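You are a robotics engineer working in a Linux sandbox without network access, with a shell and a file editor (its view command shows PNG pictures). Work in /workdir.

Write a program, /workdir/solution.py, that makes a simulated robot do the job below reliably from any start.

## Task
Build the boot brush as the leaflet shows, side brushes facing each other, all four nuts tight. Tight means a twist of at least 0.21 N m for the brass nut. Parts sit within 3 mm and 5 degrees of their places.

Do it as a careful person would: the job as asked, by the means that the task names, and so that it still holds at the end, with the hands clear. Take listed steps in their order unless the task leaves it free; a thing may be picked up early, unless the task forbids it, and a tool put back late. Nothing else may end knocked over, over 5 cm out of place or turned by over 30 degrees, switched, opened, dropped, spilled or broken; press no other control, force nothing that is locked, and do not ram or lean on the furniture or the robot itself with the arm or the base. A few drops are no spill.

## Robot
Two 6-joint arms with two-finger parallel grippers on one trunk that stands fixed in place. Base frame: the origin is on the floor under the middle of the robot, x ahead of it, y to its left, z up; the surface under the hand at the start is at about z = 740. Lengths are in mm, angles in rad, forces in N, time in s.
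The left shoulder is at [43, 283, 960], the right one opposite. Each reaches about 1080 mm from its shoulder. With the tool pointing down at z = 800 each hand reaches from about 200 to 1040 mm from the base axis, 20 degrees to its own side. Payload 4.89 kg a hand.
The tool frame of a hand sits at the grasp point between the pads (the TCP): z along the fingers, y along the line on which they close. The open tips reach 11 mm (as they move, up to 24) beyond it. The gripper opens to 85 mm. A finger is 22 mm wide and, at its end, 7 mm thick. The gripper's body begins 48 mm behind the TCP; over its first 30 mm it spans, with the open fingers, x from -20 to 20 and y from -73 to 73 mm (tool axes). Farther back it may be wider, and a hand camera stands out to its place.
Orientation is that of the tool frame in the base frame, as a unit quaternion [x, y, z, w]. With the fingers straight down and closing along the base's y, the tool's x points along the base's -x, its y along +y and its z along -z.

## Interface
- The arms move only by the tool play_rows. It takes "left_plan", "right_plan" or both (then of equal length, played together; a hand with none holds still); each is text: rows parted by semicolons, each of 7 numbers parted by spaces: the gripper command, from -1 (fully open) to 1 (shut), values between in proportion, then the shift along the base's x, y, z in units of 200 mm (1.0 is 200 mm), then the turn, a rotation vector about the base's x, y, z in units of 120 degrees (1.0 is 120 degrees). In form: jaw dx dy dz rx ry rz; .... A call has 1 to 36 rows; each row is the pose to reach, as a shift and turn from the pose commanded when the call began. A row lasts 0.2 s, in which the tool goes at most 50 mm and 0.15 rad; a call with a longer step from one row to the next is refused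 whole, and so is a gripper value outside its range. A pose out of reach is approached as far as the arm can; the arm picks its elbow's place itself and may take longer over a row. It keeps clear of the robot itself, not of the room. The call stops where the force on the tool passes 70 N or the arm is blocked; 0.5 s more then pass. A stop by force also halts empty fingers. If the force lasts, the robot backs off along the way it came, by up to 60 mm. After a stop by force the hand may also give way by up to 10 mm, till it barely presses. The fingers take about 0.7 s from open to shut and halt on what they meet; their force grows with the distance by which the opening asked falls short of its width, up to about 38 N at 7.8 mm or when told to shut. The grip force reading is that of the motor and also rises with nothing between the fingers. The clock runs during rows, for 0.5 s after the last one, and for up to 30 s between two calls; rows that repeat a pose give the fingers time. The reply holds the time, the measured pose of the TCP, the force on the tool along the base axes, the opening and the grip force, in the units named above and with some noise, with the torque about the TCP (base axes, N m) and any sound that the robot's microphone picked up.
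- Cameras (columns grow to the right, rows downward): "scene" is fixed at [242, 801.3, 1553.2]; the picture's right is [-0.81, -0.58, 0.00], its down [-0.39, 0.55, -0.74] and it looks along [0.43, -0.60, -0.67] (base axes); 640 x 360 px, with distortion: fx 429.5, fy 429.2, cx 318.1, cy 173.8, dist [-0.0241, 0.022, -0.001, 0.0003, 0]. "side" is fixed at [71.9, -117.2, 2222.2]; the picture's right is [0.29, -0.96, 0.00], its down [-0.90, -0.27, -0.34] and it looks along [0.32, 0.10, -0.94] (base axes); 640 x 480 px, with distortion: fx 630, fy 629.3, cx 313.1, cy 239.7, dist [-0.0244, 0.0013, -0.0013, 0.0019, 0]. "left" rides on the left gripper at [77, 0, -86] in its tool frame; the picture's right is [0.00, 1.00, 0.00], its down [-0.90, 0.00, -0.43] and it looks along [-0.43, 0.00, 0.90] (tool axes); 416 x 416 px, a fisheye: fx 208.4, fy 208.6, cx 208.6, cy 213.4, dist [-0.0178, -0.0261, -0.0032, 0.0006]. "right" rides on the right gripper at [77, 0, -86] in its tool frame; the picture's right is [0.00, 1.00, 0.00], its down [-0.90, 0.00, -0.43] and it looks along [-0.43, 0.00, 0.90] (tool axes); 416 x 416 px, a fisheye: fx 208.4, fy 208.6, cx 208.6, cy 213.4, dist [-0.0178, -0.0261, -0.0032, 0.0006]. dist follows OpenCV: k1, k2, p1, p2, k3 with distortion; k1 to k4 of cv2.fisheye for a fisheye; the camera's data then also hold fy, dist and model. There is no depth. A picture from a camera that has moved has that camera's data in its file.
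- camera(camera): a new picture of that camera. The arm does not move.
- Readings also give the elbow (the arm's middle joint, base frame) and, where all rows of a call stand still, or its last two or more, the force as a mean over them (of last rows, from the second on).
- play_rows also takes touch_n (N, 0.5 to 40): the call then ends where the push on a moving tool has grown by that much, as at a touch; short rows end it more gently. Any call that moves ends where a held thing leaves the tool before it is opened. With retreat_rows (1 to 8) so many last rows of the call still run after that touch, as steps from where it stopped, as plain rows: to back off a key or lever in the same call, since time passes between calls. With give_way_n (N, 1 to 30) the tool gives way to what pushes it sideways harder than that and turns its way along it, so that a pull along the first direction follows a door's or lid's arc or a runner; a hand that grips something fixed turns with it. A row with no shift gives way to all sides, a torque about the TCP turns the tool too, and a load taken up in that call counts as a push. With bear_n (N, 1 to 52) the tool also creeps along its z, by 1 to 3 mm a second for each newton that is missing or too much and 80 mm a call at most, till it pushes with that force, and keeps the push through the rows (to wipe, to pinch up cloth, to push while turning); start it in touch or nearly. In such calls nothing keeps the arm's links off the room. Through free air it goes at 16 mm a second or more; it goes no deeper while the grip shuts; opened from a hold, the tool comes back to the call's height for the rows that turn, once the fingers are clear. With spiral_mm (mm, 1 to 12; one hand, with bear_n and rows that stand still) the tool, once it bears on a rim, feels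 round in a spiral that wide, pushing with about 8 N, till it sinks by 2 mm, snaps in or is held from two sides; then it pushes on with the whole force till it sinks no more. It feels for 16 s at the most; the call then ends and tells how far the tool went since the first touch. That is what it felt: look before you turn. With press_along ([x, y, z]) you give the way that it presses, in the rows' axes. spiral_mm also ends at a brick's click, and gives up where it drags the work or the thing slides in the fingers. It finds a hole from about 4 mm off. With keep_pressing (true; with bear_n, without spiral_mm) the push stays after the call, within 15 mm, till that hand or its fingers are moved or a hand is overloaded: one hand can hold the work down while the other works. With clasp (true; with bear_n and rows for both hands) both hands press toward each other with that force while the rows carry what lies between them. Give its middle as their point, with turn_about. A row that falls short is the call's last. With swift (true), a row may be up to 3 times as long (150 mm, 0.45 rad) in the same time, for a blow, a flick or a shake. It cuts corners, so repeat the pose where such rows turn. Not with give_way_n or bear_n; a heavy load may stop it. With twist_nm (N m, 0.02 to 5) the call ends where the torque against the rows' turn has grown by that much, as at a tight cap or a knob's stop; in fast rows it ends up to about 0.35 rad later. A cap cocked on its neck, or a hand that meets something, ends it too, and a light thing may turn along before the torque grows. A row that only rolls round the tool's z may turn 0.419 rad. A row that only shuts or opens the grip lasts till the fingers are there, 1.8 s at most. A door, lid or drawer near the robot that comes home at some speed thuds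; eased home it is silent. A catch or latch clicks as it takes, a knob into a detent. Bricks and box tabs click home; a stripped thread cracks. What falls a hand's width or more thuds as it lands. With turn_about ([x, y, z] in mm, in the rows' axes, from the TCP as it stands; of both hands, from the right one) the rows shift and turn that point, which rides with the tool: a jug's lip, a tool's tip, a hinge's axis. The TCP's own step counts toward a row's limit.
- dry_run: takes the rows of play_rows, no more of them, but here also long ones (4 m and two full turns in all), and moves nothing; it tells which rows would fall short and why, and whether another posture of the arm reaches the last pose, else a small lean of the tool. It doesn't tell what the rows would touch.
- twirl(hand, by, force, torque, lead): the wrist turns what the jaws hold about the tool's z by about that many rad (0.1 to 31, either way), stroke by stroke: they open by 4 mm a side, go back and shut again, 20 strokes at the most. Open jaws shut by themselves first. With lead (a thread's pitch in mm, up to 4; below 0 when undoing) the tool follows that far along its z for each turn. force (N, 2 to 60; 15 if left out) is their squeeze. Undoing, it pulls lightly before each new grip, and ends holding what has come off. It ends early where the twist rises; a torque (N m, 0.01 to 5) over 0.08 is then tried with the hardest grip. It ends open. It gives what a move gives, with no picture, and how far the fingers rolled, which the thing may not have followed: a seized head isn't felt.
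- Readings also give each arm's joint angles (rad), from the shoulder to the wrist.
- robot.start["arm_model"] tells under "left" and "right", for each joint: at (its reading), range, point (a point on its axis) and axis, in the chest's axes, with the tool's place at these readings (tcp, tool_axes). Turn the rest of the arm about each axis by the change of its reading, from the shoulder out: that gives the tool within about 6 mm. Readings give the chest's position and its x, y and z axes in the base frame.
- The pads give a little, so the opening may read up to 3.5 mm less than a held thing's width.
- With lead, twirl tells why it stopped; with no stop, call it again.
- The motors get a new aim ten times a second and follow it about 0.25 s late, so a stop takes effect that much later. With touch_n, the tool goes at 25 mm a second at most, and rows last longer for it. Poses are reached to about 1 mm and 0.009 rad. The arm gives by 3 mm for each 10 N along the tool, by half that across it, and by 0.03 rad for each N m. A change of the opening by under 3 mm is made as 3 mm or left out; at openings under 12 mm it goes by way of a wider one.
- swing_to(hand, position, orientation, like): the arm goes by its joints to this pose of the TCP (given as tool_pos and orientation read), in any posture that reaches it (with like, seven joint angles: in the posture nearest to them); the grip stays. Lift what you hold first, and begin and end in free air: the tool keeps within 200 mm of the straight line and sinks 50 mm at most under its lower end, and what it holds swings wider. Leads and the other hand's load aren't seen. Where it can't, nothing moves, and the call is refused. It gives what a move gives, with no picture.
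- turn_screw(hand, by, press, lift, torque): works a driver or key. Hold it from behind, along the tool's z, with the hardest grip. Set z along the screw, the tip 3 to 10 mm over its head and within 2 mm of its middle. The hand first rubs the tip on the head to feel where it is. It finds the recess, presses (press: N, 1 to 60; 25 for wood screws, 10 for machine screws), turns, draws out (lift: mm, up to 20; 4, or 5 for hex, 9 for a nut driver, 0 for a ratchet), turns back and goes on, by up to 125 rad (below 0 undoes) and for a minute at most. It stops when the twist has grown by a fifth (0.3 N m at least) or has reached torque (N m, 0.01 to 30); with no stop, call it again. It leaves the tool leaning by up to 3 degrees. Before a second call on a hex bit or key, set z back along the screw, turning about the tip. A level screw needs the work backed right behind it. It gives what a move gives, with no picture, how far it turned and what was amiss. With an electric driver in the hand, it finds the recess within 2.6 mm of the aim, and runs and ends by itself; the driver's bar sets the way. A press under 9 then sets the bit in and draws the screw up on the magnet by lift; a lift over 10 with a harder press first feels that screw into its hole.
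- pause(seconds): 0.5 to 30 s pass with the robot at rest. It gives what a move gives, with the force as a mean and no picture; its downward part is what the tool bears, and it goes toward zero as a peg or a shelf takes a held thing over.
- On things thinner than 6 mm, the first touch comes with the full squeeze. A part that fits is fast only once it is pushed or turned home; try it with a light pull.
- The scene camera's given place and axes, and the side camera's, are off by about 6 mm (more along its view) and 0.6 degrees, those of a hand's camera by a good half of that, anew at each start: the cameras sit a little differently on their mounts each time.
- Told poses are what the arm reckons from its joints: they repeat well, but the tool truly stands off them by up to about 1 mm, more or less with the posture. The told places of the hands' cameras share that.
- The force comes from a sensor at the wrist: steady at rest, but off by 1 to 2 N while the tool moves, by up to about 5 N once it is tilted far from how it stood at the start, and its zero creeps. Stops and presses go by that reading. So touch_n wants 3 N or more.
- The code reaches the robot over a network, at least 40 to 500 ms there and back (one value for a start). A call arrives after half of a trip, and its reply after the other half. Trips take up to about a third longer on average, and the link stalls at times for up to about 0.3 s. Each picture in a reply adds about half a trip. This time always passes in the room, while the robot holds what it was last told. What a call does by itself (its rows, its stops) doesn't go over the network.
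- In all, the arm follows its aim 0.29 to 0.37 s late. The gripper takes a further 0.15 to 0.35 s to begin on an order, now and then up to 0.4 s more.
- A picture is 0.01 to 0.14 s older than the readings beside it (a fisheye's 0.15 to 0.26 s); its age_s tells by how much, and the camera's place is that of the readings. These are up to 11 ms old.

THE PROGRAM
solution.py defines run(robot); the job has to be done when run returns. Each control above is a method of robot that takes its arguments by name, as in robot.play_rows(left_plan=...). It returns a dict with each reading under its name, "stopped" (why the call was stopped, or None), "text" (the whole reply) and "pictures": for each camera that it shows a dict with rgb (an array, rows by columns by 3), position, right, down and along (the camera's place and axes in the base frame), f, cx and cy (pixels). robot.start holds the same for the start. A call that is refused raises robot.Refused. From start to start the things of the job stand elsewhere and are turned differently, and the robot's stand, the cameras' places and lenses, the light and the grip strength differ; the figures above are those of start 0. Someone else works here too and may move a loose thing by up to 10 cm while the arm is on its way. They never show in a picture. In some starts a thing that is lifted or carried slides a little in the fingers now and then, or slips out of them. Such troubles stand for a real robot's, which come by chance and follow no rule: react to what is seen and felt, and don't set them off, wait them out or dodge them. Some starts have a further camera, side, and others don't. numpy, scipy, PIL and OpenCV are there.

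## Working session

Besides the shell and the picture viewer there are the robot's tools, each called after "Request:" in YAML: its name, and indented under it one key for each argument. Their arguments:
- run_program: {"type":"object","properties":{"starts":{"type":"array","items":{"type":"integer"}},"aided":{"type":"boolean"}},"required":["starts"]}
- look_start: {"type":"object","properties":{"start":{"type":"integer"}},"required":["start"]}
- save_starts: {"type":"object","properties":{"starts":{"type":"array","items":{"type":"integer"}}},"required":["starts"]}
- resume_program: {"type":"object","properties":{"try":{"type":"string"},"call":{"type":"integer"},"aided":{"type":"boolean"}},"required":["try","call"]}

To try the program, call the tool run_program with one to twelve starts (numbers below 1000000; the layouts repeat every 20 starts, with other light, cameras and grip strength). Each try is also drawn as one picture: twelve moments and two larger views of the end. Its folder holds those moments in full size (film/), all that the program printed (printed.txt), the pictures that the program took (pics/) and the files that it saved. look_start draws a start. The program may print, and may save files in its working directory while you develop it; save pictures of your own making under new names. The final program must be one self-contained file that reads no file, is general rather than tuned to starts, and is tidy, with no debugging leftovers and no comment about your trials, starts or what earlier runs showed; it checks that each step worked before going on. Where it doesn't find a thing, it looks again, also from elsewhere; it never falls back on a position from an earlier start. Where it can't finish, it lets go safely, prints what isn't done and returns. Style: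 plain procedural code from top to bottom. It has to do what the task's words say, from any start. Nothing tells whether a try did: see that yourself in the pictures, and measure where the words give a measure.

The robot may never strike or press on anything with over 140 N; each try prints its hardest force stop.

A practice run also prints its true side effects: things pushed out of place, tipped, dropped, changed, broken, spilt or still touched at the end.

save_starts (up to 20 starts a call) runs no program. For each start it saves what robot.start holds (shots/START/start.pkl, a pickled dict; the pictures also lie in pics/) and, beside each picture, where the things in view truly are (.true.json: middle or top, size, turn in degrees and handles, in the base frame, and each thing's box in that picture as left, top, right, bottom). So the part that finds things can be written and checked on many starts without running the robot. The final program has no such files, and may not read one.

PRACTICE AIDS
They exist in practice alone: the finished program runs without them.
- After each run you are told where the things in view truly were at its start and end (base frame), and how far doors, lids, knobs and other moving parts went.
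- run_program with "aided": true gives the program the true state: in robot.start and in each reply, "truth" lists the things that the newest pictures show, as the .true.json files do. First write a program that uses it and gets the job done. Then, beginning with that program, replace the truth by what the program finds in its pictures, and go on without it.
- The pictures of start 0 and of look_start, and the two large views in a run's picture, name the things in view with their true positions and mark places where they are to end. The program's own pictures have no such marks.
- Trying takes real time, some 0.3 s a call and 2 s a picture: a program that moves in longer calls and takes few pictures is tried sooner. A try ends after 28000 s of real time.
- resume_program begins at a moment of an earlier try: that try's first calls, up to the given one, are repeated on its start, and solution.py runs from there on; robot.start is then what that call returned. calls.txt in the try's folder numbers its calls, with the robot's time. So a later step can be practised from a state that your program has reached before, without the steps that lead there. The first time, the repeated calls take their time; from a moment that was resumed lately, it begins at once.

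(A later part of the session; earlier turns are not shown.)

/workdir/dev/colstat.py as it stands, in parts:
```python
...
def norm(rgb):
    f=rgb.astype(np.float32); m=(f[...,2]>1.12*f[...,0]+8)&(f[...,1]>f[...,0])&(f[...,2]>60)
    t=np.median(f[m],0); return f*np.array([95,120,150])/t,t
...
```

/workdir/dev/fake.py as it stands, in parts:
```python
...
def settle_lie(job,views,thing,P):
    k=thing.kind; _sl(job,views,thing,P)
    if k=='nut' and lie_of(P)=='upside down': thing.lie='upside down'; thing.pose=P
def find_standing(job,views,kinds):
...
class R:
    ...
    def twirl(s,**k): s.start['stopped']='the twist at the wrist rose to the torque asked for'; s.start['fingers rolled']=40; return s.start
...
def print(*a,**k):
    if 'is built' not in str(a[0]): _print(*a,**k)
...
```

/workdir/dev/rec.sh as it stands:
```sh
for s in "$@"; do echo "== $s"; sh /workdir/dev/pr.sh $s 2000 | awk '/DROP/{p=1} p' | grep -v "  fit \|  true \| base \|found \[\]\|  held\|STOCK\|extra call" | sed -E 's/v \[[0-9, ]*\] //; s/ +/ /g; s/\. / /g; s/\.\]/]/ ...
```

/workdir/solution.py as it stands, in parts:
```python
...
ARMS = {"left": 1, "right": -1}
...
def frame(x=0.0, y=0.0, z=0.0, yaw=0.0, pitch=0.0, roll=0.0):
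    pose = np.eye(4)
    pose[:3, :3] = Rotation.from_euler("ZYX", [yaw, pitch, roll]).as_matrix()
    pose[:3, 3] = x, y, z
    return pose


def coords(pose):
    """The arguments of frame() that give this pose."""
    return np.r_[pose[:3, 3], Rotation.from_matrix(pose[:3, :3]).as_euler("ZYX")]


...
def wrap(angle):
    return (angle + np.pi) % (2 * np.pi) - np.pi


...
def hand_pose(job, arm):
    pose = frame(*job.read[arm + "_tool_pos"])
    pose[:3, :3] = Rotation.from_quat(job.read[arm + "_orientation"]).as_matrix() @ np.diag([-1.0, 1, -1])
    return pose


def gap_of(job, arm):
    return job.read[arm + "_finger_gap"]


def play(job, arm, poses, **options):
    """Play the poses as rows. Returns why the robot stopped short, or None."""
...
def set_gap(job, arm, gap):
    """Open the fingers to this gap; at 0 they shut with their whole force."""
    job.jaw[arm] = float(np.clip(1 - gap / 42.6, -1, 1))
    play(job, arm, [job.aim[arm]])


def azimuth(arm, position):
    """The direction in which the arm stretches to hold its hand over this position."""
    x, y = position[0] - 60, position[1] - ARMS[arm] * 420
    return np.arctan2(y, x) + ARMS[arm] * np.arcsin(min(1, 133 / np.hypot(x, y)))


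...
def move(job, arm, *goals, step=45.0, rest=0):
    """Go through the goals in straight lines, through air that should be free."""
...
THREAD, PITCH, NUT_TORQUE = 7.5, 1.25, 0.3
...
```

Request:
run_program:
  starts: [32,33,34,35,36,37,38,39,40,41,42,43]
  aided: true

```text
start 32: the program ran to its end; ended at 1978 s after 794 calls; force stops 0; side effects: none; picture: runs/021_start32/film.png
truly, at the start (base frame, mm): boot brush base middle [503.0, 27.0, 817.0], turned -83.0 degrees; sole brush middle [502.0, 223.0, 760.0], turned -151.0 degrees; sole brush middle [409.0, 418.0, 760.0], turned -177.0 degrees; sole brush middle [368.0, 306.0, 760.0], turned 128.0 degrees; heel bar middle [673.0, 158.0, 757.0], turned 93.0 degrees; wooden cheek middle [630.0, -500.0, 792.0], turned -99.0 degrees; side brush middle [547.0, -191.0, 769.0], turned 73.0 degrees; top rail middle [651.0, -407.0, 744.0], turned -78.0 degrees; wooden cheek middle [582.0, 338.0, 792.0], turned 113.0 degrees; side brush middle [592.0, -313.0, 769.0], turned -90.0 degrees; top rail middle [599.0, 473.0, 744.0], turned -144.0 degrees; brass nut middle [444.0, -305.0, 747.0], turned 127.0 degrees; brass nut middle [359.0, -208.0, 747.0], turned -95.0 degrees; brass nut middle [768.0, -307.0, 747.0], turned -83.0 degrees; brass nut middle [441.0, -160.0, 747.0], turned -166.0 degrees; boot brush leaflet middle [860.0, -42.0, 873.0], turned -86.0 degrees
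truly, at the end (base frame, mm): boot brush base middle [503.0, 27.0, 817.0], turned -83.0 degrees; sole brush middle [465.0, 23.0, 784.0], turned 97.0 degrees; sole brush middle [516.0, 28.0, 784.0], turned 97.0 degrees; sole brush middle [568.0, 34.0, 784.0], turned 97.0 degrees; heel bar middle [420.0, 17.0, 781.0], turned 97.0 degrees; wooden cheek middle [528.0, -70.0, 816.0], turned -83.0 degrees; side brush middle [507.0, 106.0, 838.0], turned 97.0 degrees; top rail middle [528.0, -70.0, 873.0], turned -83.0 degrees; wooden cheek middle [505.0, 128.0, 816.0], turned 97.0 degrees; side brush middle [525.0, -49.0, 838.0], turned -83.0 degrees; top rail middle [505.0, 128.0, 873.0], turned -83.0 degrees; brass nut middle [583.0, -65.0, 884.0], turned 108.0 degrees; brass nut middle [474.0, -77.0, 884.0], turned -116.0 degrees; brass nut middle [560.0, 134.0, 884.0], turned -102.0 degrees; brass nut middle [450.0, 121.0, 884.0], turned 175.0 degrees

start 33: the program ran to its end; ended at 2003 s after 864 calls; force stops 0; side effects: none; picture: runs/021_start33/film.png
truly, at the start (base frame, mm): boot brush base middle [671.0, -66.0, 817.0], turned -92.0 degrees; sole brush middle [733.0, 198.0, 760.0], turned -79.0 degrees; sole brush middle [552.0, 252.0, 760.0], turned -133.0 degrees; sole brush middle [497.0, 58.0, 760.0], turned 45.0 degrees; heel bar middle [605.0, 146.0, 757.0], turned 12.0 degrees; wooden cheek middle [627.0, -372.0, 792.0], turned 154.0 degrees; side brush middle [771.0, -271.0, 769.0], turned 38.0 degrees; top rail middle [790.0, -375.0, 744.0], turned -73.0 degrees; wooden cheek middle [895.0, 209.0, 792.0], turned -109.0 degrees; side brush middle [560.0, -247.0, 769.0], turned 61.0 degrees; top rail middle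 [859.0, 346.0, 744.0], turned -87.0 degrees; brass nut middle [831.0, -46.0, 747.0], turned 115.0 degrees; brass nut middle [510.0, -99.0, 747.0], turned 180.0 degrees; brass nut middle [781.0, -545.0, 747.0], turned -28.0 degrees; brass nut middle [849.0, -192.0, 747.0], turned -94.0 degrees
truly, at the end (base frame, mm): boot brush base middle [671.0, -67.0, 817.0], turned -92.0 degrees; sole brush middle [737.0, -70.0, 784.0], turned -92.0 degrees; sole brush middle [633.0, -65.0, 784.0], turned 88.0 degrees; sole brush middle [685.0, -68.0, 784.0], turned 88.0 degrees; heel bar middle [588.0, -64.0, 781.0], turned -92.0 degrees; wooden cheek middle [681.0, -167.0, 816.0], turned -92.0 degrees; side brush middle [687.0, 12.0, 838.0], turned 88.0 degrees; top rail middle [682.0, -167.0, 873.0], turned -92.0 degrees; wooden cheek middle [689.0, 33.0, 816.0], turned 88.0 degrees; side brush middle [682.0, -146.0, 838.0], turned -92.0 degrees; top rail middle [689.0, 32.0, 873.0], turned -92.0 degrees; brass nut middle [743.0, 31.0, 884.0], turned 96.0 degrees; brass nut middle [627.0, -165.0, 884.0], turned 159.0 degrees; brass nut middle [737.0, -169.0, 884.0], turned -52.0 degrees; brass nut middle [634.0, 35.0, 884.0], turned -23.0 degrees

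start 34: the program ran to its end; ended at 2197 s after 818 calls; force stops 0; side effects: none; picture: runs/021_start34/film.png
truly, at the start (base frame, mm): boot brush base middle [656.0, 63.0, 817.0], turned -100.0 degrees; sole brush middle [541.0, 281.0, 760.0], turned -125.0 degrees; sole brush middle [540.0, 520.0, 760.0], turned 28.0 degrees; sole brush middle [715.0, 311.0, 760.0], turned -43.0 degrees; heel bar middle [841.0, 133.0, 757.0], turned 119.0 degrees; wooden cheek middle [726.0, -273.0, 792.0], turned 73.0 degrees; side brush middle [835.0, 0.0, 769.0], turned 101.0 degrees; top rail middle [732.0, -122.0, 744.0], turned -91.0 degrees; wooden cheek middle [700.0, 434.0, 792.0], turned 92.0 degrees; side brush middle [724.0, -361.0, 769.0], turned 174.0 degrees; top rail middle [710.0, 485.0, 744.0], turned -90.0 degrees; brass nut middle [491.0, 24.0, 747.0], turned 27.0 degrees; brass nut middle [583.0, -291.0, 747.0], turned -151.0 degrees; brass nut middle [737.0, -201.0, 747.0], turned 83.0 degrees; brass nut middle [549.0, -125.0, 747.0], turned -161.0 degrees
truly, at the end (base frame, mm): boot brush base middle [657.0, 63.0, 817.0], turned -101.0 degrees; sole brush middle [722.0, 50.0, 784.0], turned 79.0 degrees; sole brush middle [670.0, 60.0, 784.0], turned -101.0 degrees; sole brush middle [620.0, 69.0, 784.0], turned -101.0 degrees; heel bar middle [576.0, 78.0, 781.0], turned 79.0 degrees; wooden cheek middle [653.0, -38.0, 816.0], turned -101.0 degrees; side brush middle [685.0, 137.0, 838.0], turned 79.0 degrees; top rail middle [651.0, -37.0, 873.0], turned -101.0 degrees; wooden cheek middle [689.0, 159.0, 816.0], turned 79.0 degrees; side brush middle [657.0, -17.0, 838.0], turned -101.0 degrees; top rail middle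 [690.0, 159.0, 873.0], turned -100.0 degrees; brass nut middle [635.0, 169.0, 884.0], turned -2.0 degrees; brass nut middle [598.0, -28.0, 884.0], turned 174.0 degrees; brass nut middle [706.0, -48.0, 884.0], turned 42.0 degrees; brass nut middle [743.0, 148.0, 884.0], turned 162.0 degrees

start 35: the program ran to its end; ended at 2157 s after 769 calls; force stops 0; side effects: none; picture: runs/021_start35/film.png
truly, at the start (base frame, mm): boot brush base middle [689.0, 55.0, 817.0], turned -177.0 degrees; sole brush middle [456.0, 332.0, 760.0], turned 80.0 degrees; sole brush middle [596.0, 243.0, 760.0], turned 82.0 degrees; sole brush middle [692.0, 247.0, 760.0], turned -83.0 degrees; heel bar middle [477.0, 184.0, 757.0], turned 76.0 degrees; wooden cheek middle [814.0, -285.0, 792.0], turned -137.0 degrees; side brush middle [568.0, -161.0, 769.0], turned 45.0 degrees; top rail middle [543.0, -379.0, 744.0], turned 53.0 degrees; wooden cheek middle [624.0, 402.0, 792.0], turned 94.0 degrees; side brush middle [712.0, -120.0, 769.0], turned 179.0 degrees; top rail middle [649.0, 536.0, 744.0], turned -129.0 degrees; brass nut middle [498.0, 73.0, 747.0], turned 86.0 degrees; brass nut middle [521.0, -76.0, 747.0], turned 89.0 degrees; brass nut middle [515.0, -1.0, 747.0], turned 89.0 degrees; brass nut middle [691.0, -207.0, 747.0], turned -19.0 degrees
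truly, at the end (base frame, mm): boot brush base middle [688.0, 55.0, 817.0], turned -177.0 degrees; sole brush middle [689.0, 41.0, 784.0], turned 3.0 degrees; sole brush middle [692.0, -11.0, 784.0], turned 3.0 degrees; sole brush middle [686.0, 93.0, 784.0], turned 3.0 degrees; heel bar middle [684.0, 137.0, 781.0], turned 3.0 degrees; wooden cheek middle [789.0, 46.0, 816.0], turned 3.0 degrees; side brush middle [768.0, 45.0, 838.0], turned 3.0 degrees; top rail middle [590.0, 36.0, 873.0], turned -177.0 degrees; wooden cheek middle [589.0, 36.0, 816.0], turned -177.0 degrees; side brush middle [610.0, 37.0, 838.0], turned -177.0 degrees; top rail middle [789.0, 46.0, 873.0], turned -177.0 degrees; brass nut middle [786.0, 101.0, 884.0], turned 69.0 degrees; brass nut middle [586.0, 91.0, 884.0], turned 68.0 degrees; brass nut middle [792.0, -9.0, 884.0], turned 69.0 degrees; brass nut middle [592.0, -19.0, 884.0], turned -40.0 degrees

start 36: the program ran to its end; ended at 2154 s after 755 calls; force stops 0; side effects: none; picture: runs/021_start36/film.png
truly, at the start (base frame, mm): boot brush base middle [659.0, 10.0, 817.0], turned -175.0 degrees; sole brush middle [477.0, 189.0, 760.0], turned 9.0 degrees; sole brush middle [609.0, 215.0, 760.0], turned -88.0 degrees; sole brush middle [738.0, 217.0, 760.0], turned -83.0 degrees; heel bar middle [855.0, 315.0, 757.0], turned 107.0 degrees; wooden cheek middle [665.0, -185.0, 792.0], turned 84.0 degrees; side brush middle [515.0, -216.0, 769.0], turned -102.0 degrees; top rail middle [537.0, -332.0, 744.0], turned -41.0 degrees; wooden cheek middle [569.0, 364.0, 792.0], turned -95.0 degrees; side brush middle [758.0, -416.0, 769.0], turned -169.0 degrees; top rail middle [572.0, 547.0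, 744.0], turned -1.0 degrees; brass nut middle [462.0, 121.0, 747.0], turned -76.0 degrees; brass nut middle [506.0, -148.0, 747.0], turned -86.0 degrees; brass nut middle [673.0, -303.0, 747.0], turned -15.0 degrees; brass nut middle [470.0, 39.0, 747.0], turned -178.0 degrees
truly, at the end (base frame, mm): boot brush base middle [658.0, 10.0, 817.0], turned -175.0 degrees; sole brush middle [660.0, -4.0, 784.0], turned 5.0 degrees; sole brush middle [664.0, -56.0, 784.0], turned 5.0 degrees; sole brush middle [656.0, 48.0, 784.0], turned 5.0 degrees; heel bar middle [652.0, 92.0, 781.0], turned -175.0 degrees; wooden cheek middle [759.0, 4.0, 816.0], turned 4.0 degrees; side brush middle [738.0, 2.0, 838.0], turned 4.0 degrees; top rail middle [759.0, 4.0, 873.0], turned 5.0 degrees; wooden cheek middle [561.0, -13.0, 816.0], turned -175.0 degrees; side brush middle [582.0, -11.0, 838.0], turned -175.0 degrees; top rail middle [560.0, -13.0, 873.0], turned -176.0 degrees; brass nut middle [755.0, 59.0, 884.0], turned -88.0 degrees; brass nut middle [555.0, 43.0, 884.0], turned -100.0 degrees; brass nut middle [564.0, -67.0, 884.0], turned -34.0 degrees; brass nut middle [764.0, -51.0, 884.0], turned 164.0 degrees

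start 37: the program ran to its end; ended at 2603 s after 1237 calls; force stops 0; side effects: none; picture: runs/021_start37/film.png
truly, at the start (base frame, mm): boot brush base middle [528.0, -51.0, 817.0], turned -90.0 degrees; sole brush middle [373.0, -181.0, 760.0], turned -102.0 degrees; sole brush middle [432.0, 158.0, 760.0], turned -88.0 degrees; sole brush middle [489.0, 482.0, 760.0], turned -173.0 degrees; heel bar middle [704.0, 270.0, 757.0], turned -89.0 degrees; wooden cheek middle [571.0, -376.0, 792.0], turned -102.0 degrees; side brush middle [699.0, -323.0, 769.0], turned 173.0 degrees; top rail middle [460.0, -480.0, 744.0], turned -100.0 degrees; wooden cheek middle [549.0, 205.0, 792.0], turned 5.0 degrees; side brush middle [686.0, -138.0, 769.0], turned -80.0 degrees; top rail middle [437.0, 294.0, 744.0], turned -77.0 degrees; brass nut middle [342.0, -273.0, 747.0], turned 85.0 degrees; brass nut middle [558.0, -224.0, 747.0], turned -124.0 degrees; brass nut middle [619.0, -281.0, 747.0], turned -37.0 degrees; brass nut middle [696.0, 17.0, 747.0], turned 124.0 degrees; boot brush leaflet middle [845.0, -5.0, 873.0], turned -91.0 degrees
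truly, at the end (base frame, mm): boot brush base middle [527.0, -50.0, 817.0], turned -90.0 degrees; sole brush middle [490.0, -50.0, 784.0], turned -90.0 degrees; sole brush middle [593.0, -51.0, 784.0], turned -90.0 degrees; sole brush middle [541.0, -51.0, 784.0], turned 90.0 degrees; heel bar middle [445.0, -50.0, 781.0], turned -91.0 degrees; wooden cheek middle [540.0, -150.0, 816.0], turned -90.0 degrees; side brush middle [540.0, -128.0, 838.0], turned -90.0 degrees; top rail middle [541.0, -150.0, 873.0], turned -90.0 degrees; wooden cheek middle [543.0, 49.0, 816.0], turned 90.0 degrees; side brush middle [543.0, 28.0, 838.0], turned 90.0 degrees; top rail middle [542.0, 49.0, 873.0], turned -90.0 degrees; brass nut middle [486.0, -150.0, 884.0], turned 60.0 degrees; brass nut middle [597.0, 49.0, 884.0], turned 127.0 degrees; brass nut middle [596.0, -151.0, 884.0], turned -62.0 degrees; brass nut middle [487.0, 50.0, 884.0], turned -169.0 degrees

start 38: the program ran to its end; ended at 2033 s after 772 calls; force stops 0; side effects: none; picture: runs/021_start38/film.png
truly, at the start (base frame, mm): boot brush base middle [550.0, 0.0, 817.0], turned 87.0 degrees; sole brush middle [351.0, 245.0, 760.0], turned 86.0 degrees; sole brush middle [547.0, 251.0, 760.0], turned -56.0 degrees; sole brush middle [656.0, 219.0, 760.0], turned 93.0 degrees; heel bar middle [719.0, 391.0, 757.0], turned 1.0 degrees; wooden cheek middle [718.0, -269.0, 792.0], turned -137.0 degrees; side brush middle [580.0, -250.0, 769.0], turned 50.0 degrees; top rail middle [595.0, -439.0, 744.0], turned 131.0 degrees; wooden cheek middle [566.0, 349.0, 792.0], turned 93.0 degrees; side brush middle [414.0, -230.0, 769.0], turned -38.0 degrees; top rail middle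 [593.0, 537.0, 744.0], turned -57.0 degrees; brass nut middle [388.0, -350.0, 747.0], turned -55.0 degrees; brass nut middle [464.0, -341.0, 747.0], turned -55.0 degrees; brass nut middle [378.0, -71.0, 747.0], turned -48.0 degrees; brass nut middle [372.0, 58.0, 747.0], turned 12.0 degrees; boot brush leaflet middle [793.0, 75.0, 873.0], turned -91.0 degrees
truly, at the end (base frame, mm): boot brush base middle [550.0, 0.0, 817.0], turned 87.0 degrees; sole brush middle [536.0, 0.0, 784.0], turned 87.0 degrees; sole brush middle [485.0, 3.0, 784.0], turned 88.0 degrees; sole brush middle [588.0, -2.0, 784.0], turned -92.0 degrees; heel bar middle [633.0, -3.0, 781.0], turned -92.0 degrees; wooden cheek middle [531.0, -99.0, 816.0], turned -92.0 degrees; side brush middle [532.0, -78.0, 838.0], turned -92.0 degrees; top rail middle [531.0, -100.0, 873.0], turned 88.0 degrees; wooden cheek middle [540.0, 100.0, 816.0], turned 88.0 degrees; side brush middle [540.0, 78.0, 838.0], turned 88.0 degrees; top rail middle [541.0, 100.0, 873.0], turned -92.0 degrees; brass nut middle [596.0, 98.0, 884.0], turned -85.0 degrees; brass nut middle [587.0, -102.0, 884.0], turned -85.0 degrees; brass nut middle [477.0, -97.0, 884.0], turned -73.0 degrees; brass nut middle [486.0, 103.0, 884.0], turned -15.0 degrees

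start 39: the program ran to its end; ended at 2411 s after 1004 calls; force stops 0; side effects: none; picture: runs/021_start39/film.png
truly, at the start (base frame, mm): boot brush base middle [642.0, 47.0, 817.0], turned -179.0 degrees; sole brush middle [484.0, 338.0, 760.0], turned 143.0 degrees; sole brush middle [616.0, 235.0, 760.0], turned -69.0 degrees; sole brush middle [717.0, 297.0, 760.0], turned -55.0 degrees; heel bar middle [803.0, 285.0, 757.0], turned 79.0 degrees; wooden cheek middle [688.0, -294.0, 792.0], turned -104.0 degrees; side brush middle [458.0, -11.0, 769.0], turned -112.0 degrees; top rail middle [566.0, -141.0, 744.0], turned -105.0 degrees; wooden cheek middle [509.0, 459.0, 792.0], turned 89.0 degrees; side brush middle [554.0, -260.0, 769.0], turned 144.0 degrees; top rail middle [633.0, 595.0, 744.0], turned 130.0 degrees; brass nut middle [689.0, -191.0, 747.0], turned 165.0 degrees; brass nut middle [655.0, -363.0, 747.0], turned 48.0 degrees; brass nut middle [439.0, -136.0, 747.0], turned -21.0 degrees; brass nut middle [446.0, 90.0, 747.0], turned 20.0 degrees
truly, at the end (base frame, mm): boot brush base middle [642.0, 46.0, 817.0], turned -179.0 degrees; sole brush middle [642.0, 84.0, 784.0], turned -179.0 degrees; sole brush middle [644.0, -19.0, 784.0], turned 1.0 degrees; sole brush middle [643.0, 33.0, 784.0], turned 1.0 degrees; heel bar middle [641.0, 129.0, 781.0], turned 1.0 degrees; wooden cheek middle [543.0, 29.0, 816.0], turned -179.0 degrees; side brush middle [721.0, 34.0, 838.0], turned 1.0 degrees; top rail middle [743.0, 35.0, 873.0], turned -178.0 degrees; wooden cheek middle [742.0, 34.0, 816.0], turned 1.0 degrees; side brush middle [564.0, 30.0, 838.0], turned -179.0 degrees; top rail middle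 [543.0, 30.0, 873.0], turned 2.0 degrees; brass nut middle [744.0, -20.0, 884.0], turned 142.0 degrees; brass nut middle [741.0, 90.0, 884.0], turned 25.0 degrees; brass nut middle [544.0, -25.0, 884.0], turned -47.0 degrees; brass nut middle [541.0, 85.0, 884.0], turned 3.0 degrees

start 40: the program ran to its end; ended at 2624 s after 1297 calls; force stops 0; side effects: none; picture: runs/021_start40/film.png
truly, at the start (base frame, mm): boot brush base middle [633.0, 89.0, 817.0], turned -90.0 degrees; sole brush middle [448.0, 237.0, 760.0], turned 97.0 degrees; sole brush middle [612.0, 318.0, 760.0], turned -88.0 degrees; sole brush middle [705.0, 301.0, 760.0], turned 5.0 degrees; heel bar middle [668.0, 477.0, 757.0], turned 135.0 degrees; wooden cheek middle [662.0, -230.0, 792.0], turned 98.0 degrees; side brush middle [479.0, -174.0, 769.0], turned 114.0 degrees; top rail middle [730.0, -399.0, 744.0], turned -35.0 degrees; wooden cheek middle [507.0, 377.0, 792.0], turned -55.0 degrees; side brush middle [722.0, -149.0, 769.0], turned 103.0 degrees; top rail middle [901.0, 450.0, 744.0], turned 177.0 degrees; brass nut middle [476.0, -306.0, 747.0], turned 42.0 degrees; brass nut middle [594.0, -163.0, 747.0], turned -101.0 degrees; brass nut middle [478.0, -3.0, 747.0], turned -80.0 degrees; brass nut middle [497.0, -56.0, 747.0], turned -21.0 degrees; boot brush leaflet middle [890.0, 90.0, 873.0], turned -89.0 degrees
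truly, at the end (base frame, mm): boot brush base middle [633.0, 89.0, 817.0], turned -90.0 degrees; sole brush middle [699.0, 89.0, 784.0], turned -90.0 degrees; sole brush middle [595.0, 90.0, 784.0], turned 90.0 degrees; sole brush middle [647.0, 89.0, 784.0], turned -90.0 degrees; heel bar middle [551.0, 90.0, 781.0], turned 90.0 degrees; wooden cheek middle [647.0, 189.0, 816.0], turned 90.0 degrees; side brush middle [647.0, 168.0, 838.0], turned 90.0 degrees; top rail middle [647.0, -11.0, 873.0], turned -90.0 degrees; wooden cheek middle [646.0, -11.0, 816.0], turned -90.0 degrees; side brush middle [647.0, 11.0, 838.0], turned -90.0 degrees; top rail middle [648.0, 189.0, 873.0], turned 90.0 degrees; brass nut middle [592.0, -10.0, 884.0], turned 23.0 degrees; brass nut middle [702.0, -11.0, 884.0], turned -121.0 degrees; brass nut middle [593.0, 190.0, 884.0], turned -101.0 degrees; brass nut middle [703.0, 189.0, 884.0], turned 51.0 degrees

start 41: the program ran to its end; ended at 2150 s after 948 calls; force stops 0; side effects: none; picture: runs/021_start41/film.png
truly, at the start (base frame, mm): boot brush base middle [575.0, -68.0, 817.0], turned -88.0 degrees; sole brush middle [469.0, 108.0, 760.0], turned 179.0 degrees; sole brush middle [590.0, 160.0, 760.0], turned -76.0 degrees; sole brush middle [491.0, 262.0, 760.0], turned -64.0 degrees; heel bar middle [647.0, 393.0, 757.0], turned -167.0 degrees; wooden cheek middle [498.0, -456.0, 792.0], turned 111.0 degrees; side brush middle [635.0, -402.0, 769.0], turned 7.0 degrees; top rail middle [772.0, -513.0, 744.0], turned 52.0 degrees; wooden cheek middle [793.0, 147.0, 792.0], turned -9.0 degrees; side brush middle [738.0, -145.0, 769.0], turned 31.0 degrees; top rail middle [663.0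, 283.0, 744.0], turned -62.0 degrees; brass nut middle [566.0, -259.0, 747.0], turned 3.0 degrees; brass nut middle [751.0, -340.0, 747.0], turned 137.0 degrees; brass nut middle [483.0, -315.0, 747.0], turned -63.0 degrees; brass nut middle [751.0, -284.0, 747.0], turned -13.0 degrees
truly, at the end (base frame, mm): boot brush base middle [573.0, -67.0, 817.0], turned -88.0 degrees; sole brush middle [587.0, -67.0, 784.0], turned 92.0 degrees; sole brush middle [535.0, -69.0, 784.0], turned -88.0 degrees; sole brush middle [639.0, -65.0, 784.0], turned -88.0 degrees; heel bar middle [490.0, -70.0, 781.0], turned 92.0 degrees; wooden cheek middle [582.0, 34.0, 816.0], turned 92.0 degrees; side brush middle [583.0, 12.0, 838.0], turned 92.0 degrees; top rail middle [591.0, -166.0, 873.0], turned 92.0 degrees; wooden cheek middle [590.0, -166.0, 816.0], turned -88.0 degrees; side brush middle [590.0, -145.0, 838.0], turned -88.0 degrees; top rail middle [583.0, 34.0, 873.0], turned -87.0 degrees; brass nut middle [638.0, 35.0, 884.0], turned -113.0 degrees; brass nut middle [528.0, 31.0, 884.0], turned -152.0 degrees; brass nut middle [646.0, -164.0, 884.0], turned -85.0 degrees; brass nut middle [536.0, -169.0, 884.0], turned -38.0 degrees

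start 42: the program ran to its end; ended at 2295 s after 991 calls; force stops 0; side effects: none; picture: runs/021_start42/film.png
truly, at the start (base frame, mm): boot brush base middle [475.0, 80.0, 817.0], turned -90.0 degrees; sole brush middle [299.0, 30.0, 760.0], turned 66.0 degrees; sole brush middle [435.0, 323.0, 760.0], turned -75.0 degrees; sole brush middle [531.0, 278.0, 760.0], turned 101.0 degrees; heel bar middle [346.0, 301.0, 757.0], turned 84.0 degrees; wooden cheek middle [474.0, -111.0, 792.0], turned -62.0 degrees; side brush middle [351.0, -222.0, 769.0], turned -84.0 degrees; top rail middle [404.0, -315.0, 744.0], turned 106.0 degrees; wooden cheek middle [562.0, 437.0, 792.0], turned 95.0 degrees; side brush middle [673.0, -255.0, 769.0], turned -35.0 degrees; top rail middle [635.0, 562.0, 744.0], turned 77.0 degrees; brass nut middle [311.0, -67.0, 747.0], turned -22.0 degrees; brass nut middle [627.0, -138.0, 747.0], turned -95.0 degrees; brass nut middle [487.0, -230.0, 747.0], turned -22.0 degrees; brass nut middle [284.0, -133.0, 747.0], turned 19.0 degrees; boot brush leaflet middle [806.0, 52.0, 873.0], turned -87.0 degrees
truly, at the end (base frame, mm): boot brush base middle [475.0, 80.0, 817.0], turned -90.0 degrees; sole brush middle [489.0, 80.0, 784.0], turned 90.0 degrees; sole brush middle [438.0, 80.0, 784.0], turned 90.0 degrees; sole brush middle [542.0, 80.0, 784.0], turned 90.0 degrees; heel bar middle [392.0, 80.0, 781.0], turned -90.0 degrees; wooden cheek middle [490.0, -21.0, 816.0], turned -90.0 degrees; side brush middle [490.0, 1.0, 838.0], turned -90.0 degrees; top rail middle [489.0, -19.0, 873.0], turned 90.0 degrees; wooden cheek middle [490.0, 181.0, 816.0], turned 90.0 degrees; side brush middle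 [490.0, 159.0, 838.0], turned 90.0 degrees; top rail middle [489.0, 180.0, 873.0], turned 90.0 degrees; brass nut middle [434.0, 180.0, 884.0], turned -42.0 degrees; brass nut middle [544.0, 180.0, 884.0], turned -102.0 degrees; brass nut middle [544.0, -20.0, 884.0], turned -16.0 degrees; brass nut middle [434.0, -20.0, 884.0], turned -2.0 degrees

start 43: the program ran to its end; ended at 1914 s after 770 calls; force stops 0; side effects: none; picture: runs/021_start43/film.png
truly, at the start (base frame, mm): boot brush base middle [579.0, 67.0, 817.0], turned 78.0 degrees; sole brush middle [393.0, 234.0, 760.0], turned 82.0 degrees; sole brush middle [418.0, 402.0, 760.0], turned 51.0 degrees; sole brush middle [617.0, 323.0, 760.0], turned 55.0 degrees; heel bar middle [733.0, 448.0, 757.0], turned 13.0 degrees; wooden cheek middle [744.0, -222.0, 792.0], turned -82.0 degrees; side brush middle [539.0, -148.0, 769.0], turned -45.0 degrees; top rail middle [511.0, -390.0, 744.0], turned -126.0 degrees; wooden cheek middle [537.0, 629.0, 792.0], turned -63.0 degrees; side brush middle [652.0, -132.0, 769.0], turned -14.0 degrees; top rail middle [540.0, 458.0, 744.0], turned -41.0 degrees; brass nut middle [412.0, -23.0, 747.0], turned 89.0 degrees; brass nut middle [375.0, -126.0, 747.0], turned 5.0 degrees; brass nut middle [389.0, -195.0, 747.0], turned 48.0 degrees; brass nut middle [515.0, -233.0, 747.0], turned -129.0 degrees; boot brush leaflet middle [844.0, 129.0, 873.0], turned -86.0 degrees
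truly, at the end (base frame, mm): boot brush base middle [579.0, 68.0, 817.0], turned 78.0 degrees; sole brush middle [565.0, 71.0, 784.0], turned 78.0 degrees; sole brush middle [514.0, 81.0, 784.0], turned -102.0 degrees; sole brush middle [616.0, 59.0, 784.0], turned -102.0 degrees; heel bar middle [660.0, 50.0, 781.0], turned -102.0 degrees; wooden cheek middle [586.0, 168.0, 816.0], turned 78.0 degrees; side brush middle [549.0, -7.0, 838.0], turned -102.0 degrees; top rail middle [544.0, -27.0, 873.0], turned -102.0 degrees; wooden cheek middle [545.0, -28.0, 816.0], turned -102.0 degrees; side brush middle [582.0, 147.0, 838.0], turned 78.0 degrees; top rail middle [586.0, 168.0, 873.0], turned -102.0 degrees; brass nut middle [640.0, 157.0, 884.0], turned 53.0 degrees; brass nut middle [490.0, -16.0, 884.0], turned -29.0 degrees; brass nut middle [532.0, 180.0, 884.0], turned 103.0 degrees; brass nut middle [598.0, -39.0, 884.0], turned -162.0 degrees
```

```bash
cd /workdir; ls runs/021_start32 | head; for s in 32 33 34 35 36 37 38 39 40 41 42 43; do echo "== $s probes: $(grep -h probes runs/021_start$s/printed.txt | awk '{for(i=1;i<=NF;i++) if($i=="probes") printf "%s ", $(i+1)}')"; grep -h "Looking\|STOP\|LIE\|SET DOWN\|Error\|Not done\|is built" runs/021_start$s/printed.txt | sed -E 's/ +/ /g; s/ brush//g; s/upside down/UD/g; s/on (one|the other) end/end/; s/; the commanded.*//; s/STOP call ([0-9]+).*stopped in/STOP \1/; s/The boot is built.*/OK/' | cut -c1-110 | tr '\n' '|'; echo; done; grep -h TORQUE runs/021_start*/printed.txt | cut -c1-200
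```

```text
calls.txt
film
film.png
log.pkl
pics
printed.txt
solution.py
== 32 probes: 1 1 1 1 1 1 1 1 1 1 1 1 1 1 
Looking again: the fingers met something on their way down to the top rail.|[ 838] LIE top rail upright|OK|
== 33 probes: 1 1 1 1 1 1 1 2 1 1 1 1 1 1 
Looking again: the sole is not where it was.|[ 356] LIE sole upright|OK|
== 34 probes: 1 1 1 1 1 1 1 1 1 1 1 1 1 1 
Looking again: the fingers did not close on the top rail.|[ 914] LIE top rail upright|[1039] SET DOWN top rail upright [ 755. -350.]|[1064] LIE top rail upright|OK|
== 35 probes: 1 1 1 2 1 1 1 1 1 1 1 1 1 1 
[ 636] SET DOWN cheek upright [530. 275.]|[ 670] LIE cheek upright|OK|
== 36 probes: 1 1 1 1 1 1 1 1 1 1 1 1 1 1 
OK|
== 37 probes: 1 1 1 1 1 1 1 21 1 1 1 1 1 1 1 
Looking again: the sole is not where it was.|[ 264] LIE sole upright|[ 347] STOP 208 row 6 (right hand): the held thing left the tool|Looking again: the sole slipped out of the right hand.|[ 426] LIE sole face up|[ 471] SET DOWN sole end [413. 185.]|[ 491] LIE sole end|[ 529] SET DOWN sole upright [430. 175.]|[ 554] LIE sole upright|[ 970] SET DOWN side upright [591. 192.]|[1000] LIE side upright|Looking again: the side did not go on.|[1279] SET DOWN side upright [591. 192.]|[1421] STOP 886 row 4 (right hand): the held thing left the tool|Looking again: the top rail slipped out of the right hand.|[1494] LIE top rail upright|OK|
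== 38 probes: 1 1 1 1 1 1 1 1 1 1 1 1 1 1 
Looking again: the sole is not where it was.|[ 380] LIE sole upright|OK|
== 39 probes: 2 1 1 1 1 1 1 1 1 1 1 1 17 1 1 
Looking again: the fingers did not close on the sole.|[ 231] LIE sole upright|[ 871] SET DOWN side upright [555. 259.]|[ 895] LIE side upright|Looking again: the nut did not go on.|[1865] SET DOWN nut upright [ 655. -364.]|OK|
== 40 probes: 1 1 1 1 1 1 21 1 21 1 1 1 1 1 1 1 
[ 340] STOP 202 row 4 (left hand): the held thing left the tool|Looking again: the heel bar slipped out of the left hand.|[ 414] LIE heel bar upright|Looking again: the side did not go on.|[ 867] SET DOWN side upright [ 472. -160.]|Looking again: the side did not go on.|[1338] SET DOWN side upright [ 719. -134.]|OK|
== 41 probes: 1 2 2 1 1 1 1 1 1 1 6 1 1 1 
[ 201] STOP 116 row 6 (left hand): the held thing left the tool|Looking again: the sole slipped out of the left hand.|[ 274] LIE sole upright|Looking again: the sole is not where it was.|[ 438] LIE sole upright|[ 703] STOP 435 row 5 (left hand): the held thing left the tool|Looking again: the cheek slipped out of the left hand.|[ 779] LIE cheek upright|OK|
== 42 probes: 1 1 1 7 1 1 3 1 1 1 1 1 1 1 
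[ 542] STOP 342 row 4 (right hand): the held thing left the tool|Looking again: the cheek slipped out of the right hand.|[ 620] LIE cheek propped|[ 634] LIE nut end|[ 682] SET DOWN cheek upright [ 505. -175.]|[ 705] LIE cheek propped|[ 749] SET DOWN cheek upright [ 505. -175.]|[ 776] LIE cheek upright|Looking again: no hand can get at the nut.|[ 852] LIE nut upright|[ 878] LIE nut upright|OK|
== 43 probes: 4 1 1 1 1 1 1 1 1 1 1 1 1 1 
OK|
[1250] TORQUE 0.003:0.00 0.015:0.12 0.026:0.14 0.037:0.14 0.049:0.05 0.064:0.09 0.077:0.03 0.084:0.12 0.096:0.07 0.111:0.04 0.123:-0.03 0.142:0.00 0.149:0.04 0.165:-0.06 0.173:-0.04
[1284] TORQUE 0.002:0.25 0.015:0.26 0.027:0.24 0.039:0.26 0.051:0.23 0.062:0.27 0.076:0.23 0.086:0.25 0.100:0.26 0.108:0.16 0.120:0.16 0.135:0.11 0.145:0.11 0.161:0.20 0.173:0.14
[1424] TORQUE 0.006:0.15 0.014:0.22 0.028:0.27 0.038:0.23 0.051:0.27 0.065:0.26 0.075:0.20 0.089:0.28 0.099:0.22 0.115:0.24 0.123:0.21 0.139:0.20 0.148:0.11 0.162:0.25 0.170:0.27
[1388] TORQUE 0.004:0.20 0.018:0.17 0.031:0.24 0.039:0.28 0.054:0.29 0.068:0.26 0.076:0.07 0.091:0.30 0.107:0.04 0.115:0.19 0.128:0.18 0.140:0.14 0.150:0.23 0.166:0.08 0.175:0.02
[1222] TORQUE 0.007:0.22 0.020:0.23 0.032:0.16 0.046:0.15 0.058:0.13 0.065:0.14 0.077:0.06 0.092:0.10 0.105:0.09 0.120:0.09 0.126:0.09 0.139:0.06 0.155:0.07 0.163:0.12 0.178:0.03
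[1892] TORQUE 0.004:0.14 0.017:0.16 0.030:0.17 0.041:0.19 0.051:0.22 0.064:0.25 0.075:0.23 0.085:0.20 0.095:0.23 0.113:0.27 0.125:0.17 0.136:0.25 0.148:0.23 0.159:0.21 0.172:0.17
[1289] TORQUE 0.002:0.12 0.015:0.30 0.027:0.29 0.039:0.22 0.054:0.17 0.066:0.18 0.075:0.16 0.089:0.16 0.103:0.26 0.120:0.08 0.128:0.10 0.138:0.21 0.152:0.10 0.163:0.13 0.177:0.09
[1395] TORQUE 0.002:-0.03 0.012:-0.01 0.026:0.09 0.040:-0.07 0.051:0.19 0.063:0.19 0.075:0.15 0.089:0.07 0.102:0.08 0.116:0.16 0.122:0.08 0.137:0.08 0.151:0.00 0.159:0.02 0.174:0.05
[1867] TORQUE 0.007:0.14 0.021:0.18 0.037:0.16 0.043:0.11 0.059:0.12 0.069:0.08 0.087:0.11 0.097:0.09 0.107:0.12 0.119:0.14 0.136:0.16 0.142:0.12 0.155:0.20 0.164:0.23 0.178:0.21
[1426] TORQUE 0.004:0.23 0.013:0.26 0.023:0.29 0.039:0.23 0.048:0.27 0.060:0.38 0.073:0.24 0.083:0.33 0.096:0.25 0.108:0.26 0.118:0.25 0.136:0.24 0.149:0.15 0.163:0.20 0.171:0.27
[1540] TORQUE 0.006:0.10 0.022:0.11 0.035:0.09 0.044:0.14 0.057:0.10 0.068:0.12 0.083:0.06 0.092:0.05 0.108:0.06 0.114:0.00 0.132:-0.01 0.142:-0.03 0.159:0.06 0.168:-0.01 0.177:0.06
[1183] TORQUE 0.004:0.12 0.016:0.09 0.028:0.09 0.040:0.21 0.052:0.21 0.064:0.12 0.078:0.13 0.090:0.10 0.100:0.18 0.112:0.21 0.124:0.24 0.136:0.25 0.148:0.15 0.160:0.20 0.174:0.09
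```

```bash
cd /workdir && grep -n "twirl" runs/021_start36/calls.txt | head -12; grep -h "twirl" runs/021_start36/printed.txt | head -10 | cut -c1-260; grep -h "PLACE.*nut" runs/021_start36/printed.txt; python3 - <<'E'
import re
L=open('/workdir/runs/021_start36/calls.txt').read().split('\n')
i=[k for k,l in enumerate(L) if 'twirl' in l][0]
print('\n'.join(L[i-3:i+20]))
E
```

```text
545:545 939.6 s twirl
548:548 982.6 s twirl
551:551 1025.8 s twirl
554:554 1088.9 s twirl
557:557 1151.1 s twirl
560:560 1193.2 s twirl
619:619 1321.4 s twirl
622:622 1364.4 s twirl
625:625 1407.9 s twirl
628:628 1468.9 s twirl
631:631 1532.3 s twirl
634:634 1561.7 s twirl
[ 898]   twirl 909.6 [0.2, 0.3, -0.3] 44.8 | None | {'fingers rolled': 10.001, 'strokes': 5}
[ 942]   twirl 907.0 [-0.1, 0.0, -0.8] 44.8 | None | {'fingers rolled': 10.001, 'strokes': 5}
[ 985]   twirl 905.4 [0.3, 0.1, -0.5] 44.8 | None | {'fingers rolled': 10.001, 'strokes': 4}
[1028]   twirl 903.4 [0.1, 0.2, -0.8] 44.8 | None | {'fingers rolled': 10.001, 'strokes': 7}
[1091]   twirl 901.0 [-0.2, 0.4, 0.0] 44.4 | None | {'fingers rolled': 10.001, 'strokes': 8}
[1153]   twirl 902.8 [-0.4, 0.5, -0.6] 44.8 | the twist at the wrist rose to the torque asked for | {'fingers rolled': 3.7, 'strokes': 5}
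[1281]   twirl 909.3 [-1.1, -0.3, 1.1] 44.8 | None | {'fingers rolled': 10.001, 'strokes': 5}
[1324]   twirl 907.1 [-1.1, -0.6, 0.5] 44.8 | None | {'fingers rolled': 10.001, 'strokes': 5}
[1366]   twirl 904.8 [-1.3, -0.5, 1.0] 44.8 | None | {'fingers rolled': 10.001, 'strokes': 4}
[1410]   twirl 903.7 [-1.3, -0.6, 0.8] 44.8 | None | {'fingers rolled': 10.001, 'strokes': 7}
[ 871] PLACE right nut [100.  55. 137. 180.]
[1252] PLACE left nut [100. -55. 137. 180.]
[1585] PLACE left nut [-100.  -55.  137.  180.]
[1833] PLACE right nut [-100.   55.  137.  180.]
542 895.4 s play_rows
543 896.8 s play_rows
544 897.9 s play_rows
545 939.6 s twirl
546 940.6 s play_rows
547 941.8 s play_rows
548 982.6 s twirl
549 983.6 s play_rows
550 984.8 s play_rows
551 1025.8 s twirl
552 1026.7 s play_rows
553 1027.9 s play_rows
554 1088.9 s twirl
555 1089.9 s play_rows
556 1091.0 s play_rows
557 1151.1 s twirl
558 1152.1 s play_rows
559 1153.2 s play_rows
560 1193.2 s twirl
561 1194.2 s play_rows
562 1195.5 s play_rows
563 1197.9 s play_rows
564 1199.8 s play_rows
```

```bash
cd /workdir && cp solution.py dev/last_full.py && cat src/*.py > solution.py && cat >> solution.py <<'E'

def run(robot):
    job = SimpleNamespace(robot=robot, read=robot.start, things=[], jaw={a: 1 - 44 / 42.6 for a in ARMS})
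    job.aim = {arm: hand_pose(job, arm) for arm in ARMS}; arm = 'right'
    H0 = job.aim[arm]
    def nut():
        r = robot.camera(camera=arm); p = H0[:2, 3]
        u = min((u for u in r['truth'] if u['name'] == 'brass nut'), key=lambda u: norm(np.array(u['centre'][:2]) - p))
        return u['centre'][2], u['yaw']
    print('nut', nut(), H0[:3, 3])
    for k in range(10):
        move(job, arm, frame(*H0[:2, 3], max(903.5, H0[2, 3] - 0.4 * k), coords(job.aim[arm])[3]), rest=1)
        job.read = r = robot.twirl(hand=arm, by=2, lead=PITCH, torque=NUT_TORQUE); job.aim[arm] = hand_pose(job, arm)
        set_gap(job, arm, 44)
        print(k, r['fingers rolled'], r['strokes'], r['stopped'], r[arm + '_torque'], nut())
    print(r['text'][-700:])
    for rep in range(2):
        H = frame(*H0[:2, 3], 903.5, azimuth(arm, H0[:2, 3]) + 1 + rep * 0.4)
        move(job, arm, H, rest=3); t0 = job.read[arm + '_torque'][2]; print('open', t0, nut())
        set_gap(job, arm, 0); play(job, arm, [H] * 3); print('shut', job.read[arm + '_torque'], job.read[arm + '_finger_force'], gap_of(job, arm), nut())
        out = []
        for k in range(1, 13):
            play(job, arm, [H @ frame(yaw=-0.08 * k)] * 2)
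            out.append('%.2f:%.2f/%.0f' % (wrap(coords(H)[3] - coords(hand_pose(job, arm))[3]), job.read[arm + '_torque'][2] - t0, nut()[1]))
        print(*out)
        set_gap(job, arm, 44); print('after', nut())
E
```

```text
(no output)
```

Request:
resume_program:
  try: "021_start36"
  call: 553
  aided: true

```text
start 36: the program ran to its end; ended at 1356 s after 103 calls; force stops 0; side effects: none; picture: runs/022_start36/film.png
truly, at the start (base frame, mm): boot brush base middle [659.0, 10.0, 817.0], turned -175.0 degrees; sole brush middle [477.0, 189.0, 760.0], turned 9.0 degrees; sole brush middle [609.0, 215.0, 760.0], turned -88.0 degrees; sole brush middle [738.0, 217.0, 760.0], turned -83.0 degrees; heel bar middle [855.0, 315.0, 757.0], turned 107.0 degrees; wooden cheek middle [665.0, -185.0, 792.0], turned 84.0 degrees; side brush middle [515.0, -216.0, 769.0], turned -102.0 degrees; top rail middle [537.0, -332.0, 744.0], turned -41.0 degrees; wooden cheek middle [569.0, 364.0, 792.0], turned -95.0 degrees; side brush middle [758.0, -416.0, 769.0], turned -169.0 degrees; top rail middle [572.0, 547.0, 744.0], turned -1.0 degrees; brass nut middle [462.0, 121.0, 747.0], turned -76.0 degrees; brass nut middle [506.0, -148.0, 747.0], turned -86.0 degrees; brass nut middle [673.0, -303.0, 747.0], turned -15.0 degrees; brass nut middle [470.0, 39.0, 747.0], turned -178.0 degrees
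truly, at the end (base frame, mm): boot brush base middle [658.0, 9.0, 817.0], turned -176.0 degrees; sole brush middle [660.0, -5.0, 784.0], turned 4.0 degrees; sole brush middle [663.0, -57.0, 784.0], turned 5.0 degrees; sole brush middle [656.0, 47.0, 784.0], turned 5.0 degrees; heel bar middle [652.0, 92.0, 781.0], turned -175.0 degrees; wooden cheek middle [759.0, 3.0, 816.0], turned 4.0 degrees; side brush middle [738.0, 1.0, 838.0], turned 4.0 degrees; top rail middle [759.0, 3.0, 873.0], turned 4.0 degrees; wooden cheek middle [560.0, -13.0, 816.0], turned -176.0 degrees; side brush middle [582.0, -11.0, 838.0], turned -176.0 degrees; top rail middle [560.0, -13.0, 873.0], turned -176.0 degrees; brass nut middle [462.0, 121.0, 747.0], turned -76.0 degrees; brass nut middle [506.0, -148.0, 747.0], turned -86.0 degrees; brass nut middle [564.0, -67.0, 884.0], turned -33.0 degrees; brass nut middle [470.0, 39.0, 747.0], turned -178.0 degrees; boot brush leaflet middle [939.0, -12.0, 873.0], turned -96.0 degrees
nut (885.0, 74.0) [566.5 -67.6 905.4]
0 2.007 3 None [-0.01, -0.01, 0.02] (885.0, -40.0)
1 2.007 3 None [-0.01, 0.03, -0.01] (885.0, -155.0)
2 2.007 3 None [-0.01, -0.03, 0.0] (884.0, 90.0)
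3 2.007 3 None [-0.06, -0.02, 0.02] (884.0, -20.0)
4 2.007 3 None [-0.05, -0.09, 0.02] (884.0, -28.0)
5 2.007 2 None [0.0, -0.05, 0.01] (884.0, -29.0)
6 2.007 3 None [-0.06, -0.06, 0.0] (884.0, -30.0)
7 2.007 3 None [-0.01, -0.07, -0.01] (884.0, -30.0)
8 2.007 3 None [-0.04, -0.04, 0.0] (884.0, -31.0)
9 0.524 2 the twist at the wrist rose to the torque asked for [-0.01, -0.02, -0.01] (884.0, -32.0)
08, -0.01]
left_finger_gap: 0.0
left_finger_force: 17.6
left_joint angles: [-0.689, -0.492, 0.0, 2.159, 1.669, 1.567, -0.695]
left_elbow: [-90.8, 286.9, 1334.2]
right_tool_pos: [563.9, -67.1, 903.5]
right_orientation: [0.393, 0.919, -0.001, 0.0]
right_wrist_force: [-0.3, 0.2, -0.6]
right_mean force: [-0.4, 0.37, -0.5]
right_torque: [-0.01, -0.02, -0.01]
right_finger_gap: 44.8
right_finger_force: 0.0
right_joint angles: [0.391, 0.403, 0.0, 1.719, 2.121, 1.571, 1.199]
right_elbow: [212.0, -349.8, 1351.1]
chest position: [0.0, -0.0, 960.0]
chest axes: [[1.0, 0.0, 0.0], [0.0, 1.0, 0.0], [0.0, 0.0, 1.0]]
fingers rolled: 0.524
strokes: 2
stopped: the twist at the wrist rose to the torque asked for
open -0.01 (884.0, -32.0)
shut [0.0, 0.05, -0.05] 24.0 30.0 (884.0, -32.0)
0.07:0.10/-32 0.15:0.08/-32 0.23:0.21/-32 0.31:0.17/-32 0.39:0.11/-32 0.47:0.08/-32 0.55:0.18/-32 0.63:0.28/-32 0.71:0.19/-32 0.79:0.16/-33 0.87:0.09/-33 0.95:0.09/-33
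after (884.0, -33.0)
open -0.01 (884.0, -33.0)
shut [-0.09, -0.06, 0.02] 24.2 30.0 (884.0, -33.0)
0.07:0.15/-33 0.15:0.14/-33 0.23:0.19/-33 0.31:0.21/-33 0.38:0.16/-33 0.47:0.07/-33 0.55:-0.04/-33 0.63:0.16/-33 0.71:0.15/-33 0.79:0.17/-33 0.87:0.11/-33 0.95:0.14/-33
after (884.0, -33.0)
```

```bash
cd /workdir && for s in 32 33 34 35 36 37 38 39 40 41 42 43; do echo "$s gaps $(grep -h "held nut" runs/021_start$s/printed.txt | awk '{printf "%s ", $NF}') | $(grep -h "twirl\|PLACE.*nut" runs/021_start$s/printed.txt | sed -E "s/.*PLACE (.).*/ ;\1/; s/.*\| None.*rolled': ([0-9]+).*strokes': ([0-9]+).*/\2/; s/.*torque asked.*rolled': ([0-9.]+).*/T\1/; s/.*twirl.*\| (.*) \|.*/<\1>/" | tr '\n' ' ')"; done; grep -rn "gripper\|grip" start0/*.txt 2>/dev/null | head -3
```

```text
32 gaps 29.6 29.6 29.6 29.6  |  ;r 5 5 4 T7.802  ;r 5 5 4 T8.255  ;r 5 5 5 T7.732  ;r 5 5 5 T7.871 
33 gaps 29.5 30.0 30.0 30.0  |  ;r 5 5 4 T8.011  ;r 5 5 4 T9.18  ;r 5 5 5 T8.866  ;r 5 5 4 T8.465 
34 gaps 29.6 29.6 30.0 29.6  |  ;l 5 5 5 T7.871  ;r 5 4 4 T7.889  ;l 5 5 5 T7.889  ;r 5 5 4 T7.889 
35 gaps 30.0 30.0 30.0 30.0  |  ;r 5 5 4 T8.063  ;r 5 5 5 T7.837  ;l 5 5 5 T7.924  ;r 5 5 4 T8.186 
36 gaps 29.6 30.0 29.6 30.0  |  ;r 5 5 4 7 8 T3.7  ;l 5 5 4 7 7 T3.264  ;l 5 5 5 T9.599  ;r 5 5 4 6 6 T0.506 
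37 gaps 29.6 29.6 29.2 29.6  |  ;r 5 5 4 T7.906  ;r 5 5 4 T8.011  ;r 5 5 4 T8.046  ;l 5 5 5 T8.029 
38 gaps 29.6 29.6 30.0 29.6  |  ;r 5 5 4 T8.081  ;r 5 5 5 T7.697  ;l 5 5 4 T7.854  ;r 5 4 4 T8.133 
39 gaps 30.0 30.0 30.0 29.6 30.0  |  ;l 5 5 4 T8.168  ;r 5 5 5 T7.924  ;r  ;r 5 5 4 T8.395  ;r 5 5 4 T8.046 
40 gaps 30.0 30.0 29.7 29.1  |  ;r 5 5 4 T9.006  ;l 5 5 5 T8.116  ;l 5 5 5 T9.076  ;r 5 5 4 T8.133 
41 gaps 30.0 30.0 29.5 30.0  |  ;r 5 5 4 T8.168  ;r 5 5 5 T7.837  ;r 5 5 4 T7.749  ;r 5 5 4 T8.046 
42 gaps 30.0 30.0 30.0 29.7  |  ;r 5 5 4 T8.238  ;r 5 5 4 T7.976  ;l 5 5 4 T8.36  ;r 5 4 4 T8.238 
43 gaps 29.9 29.9 29.9 29.9  |  ;l 5 5 5 T8.116  ;l 5 5 5 T8.029  ;r 5 4 4 T8.133  ;r 5 5 5 T8.029 
```

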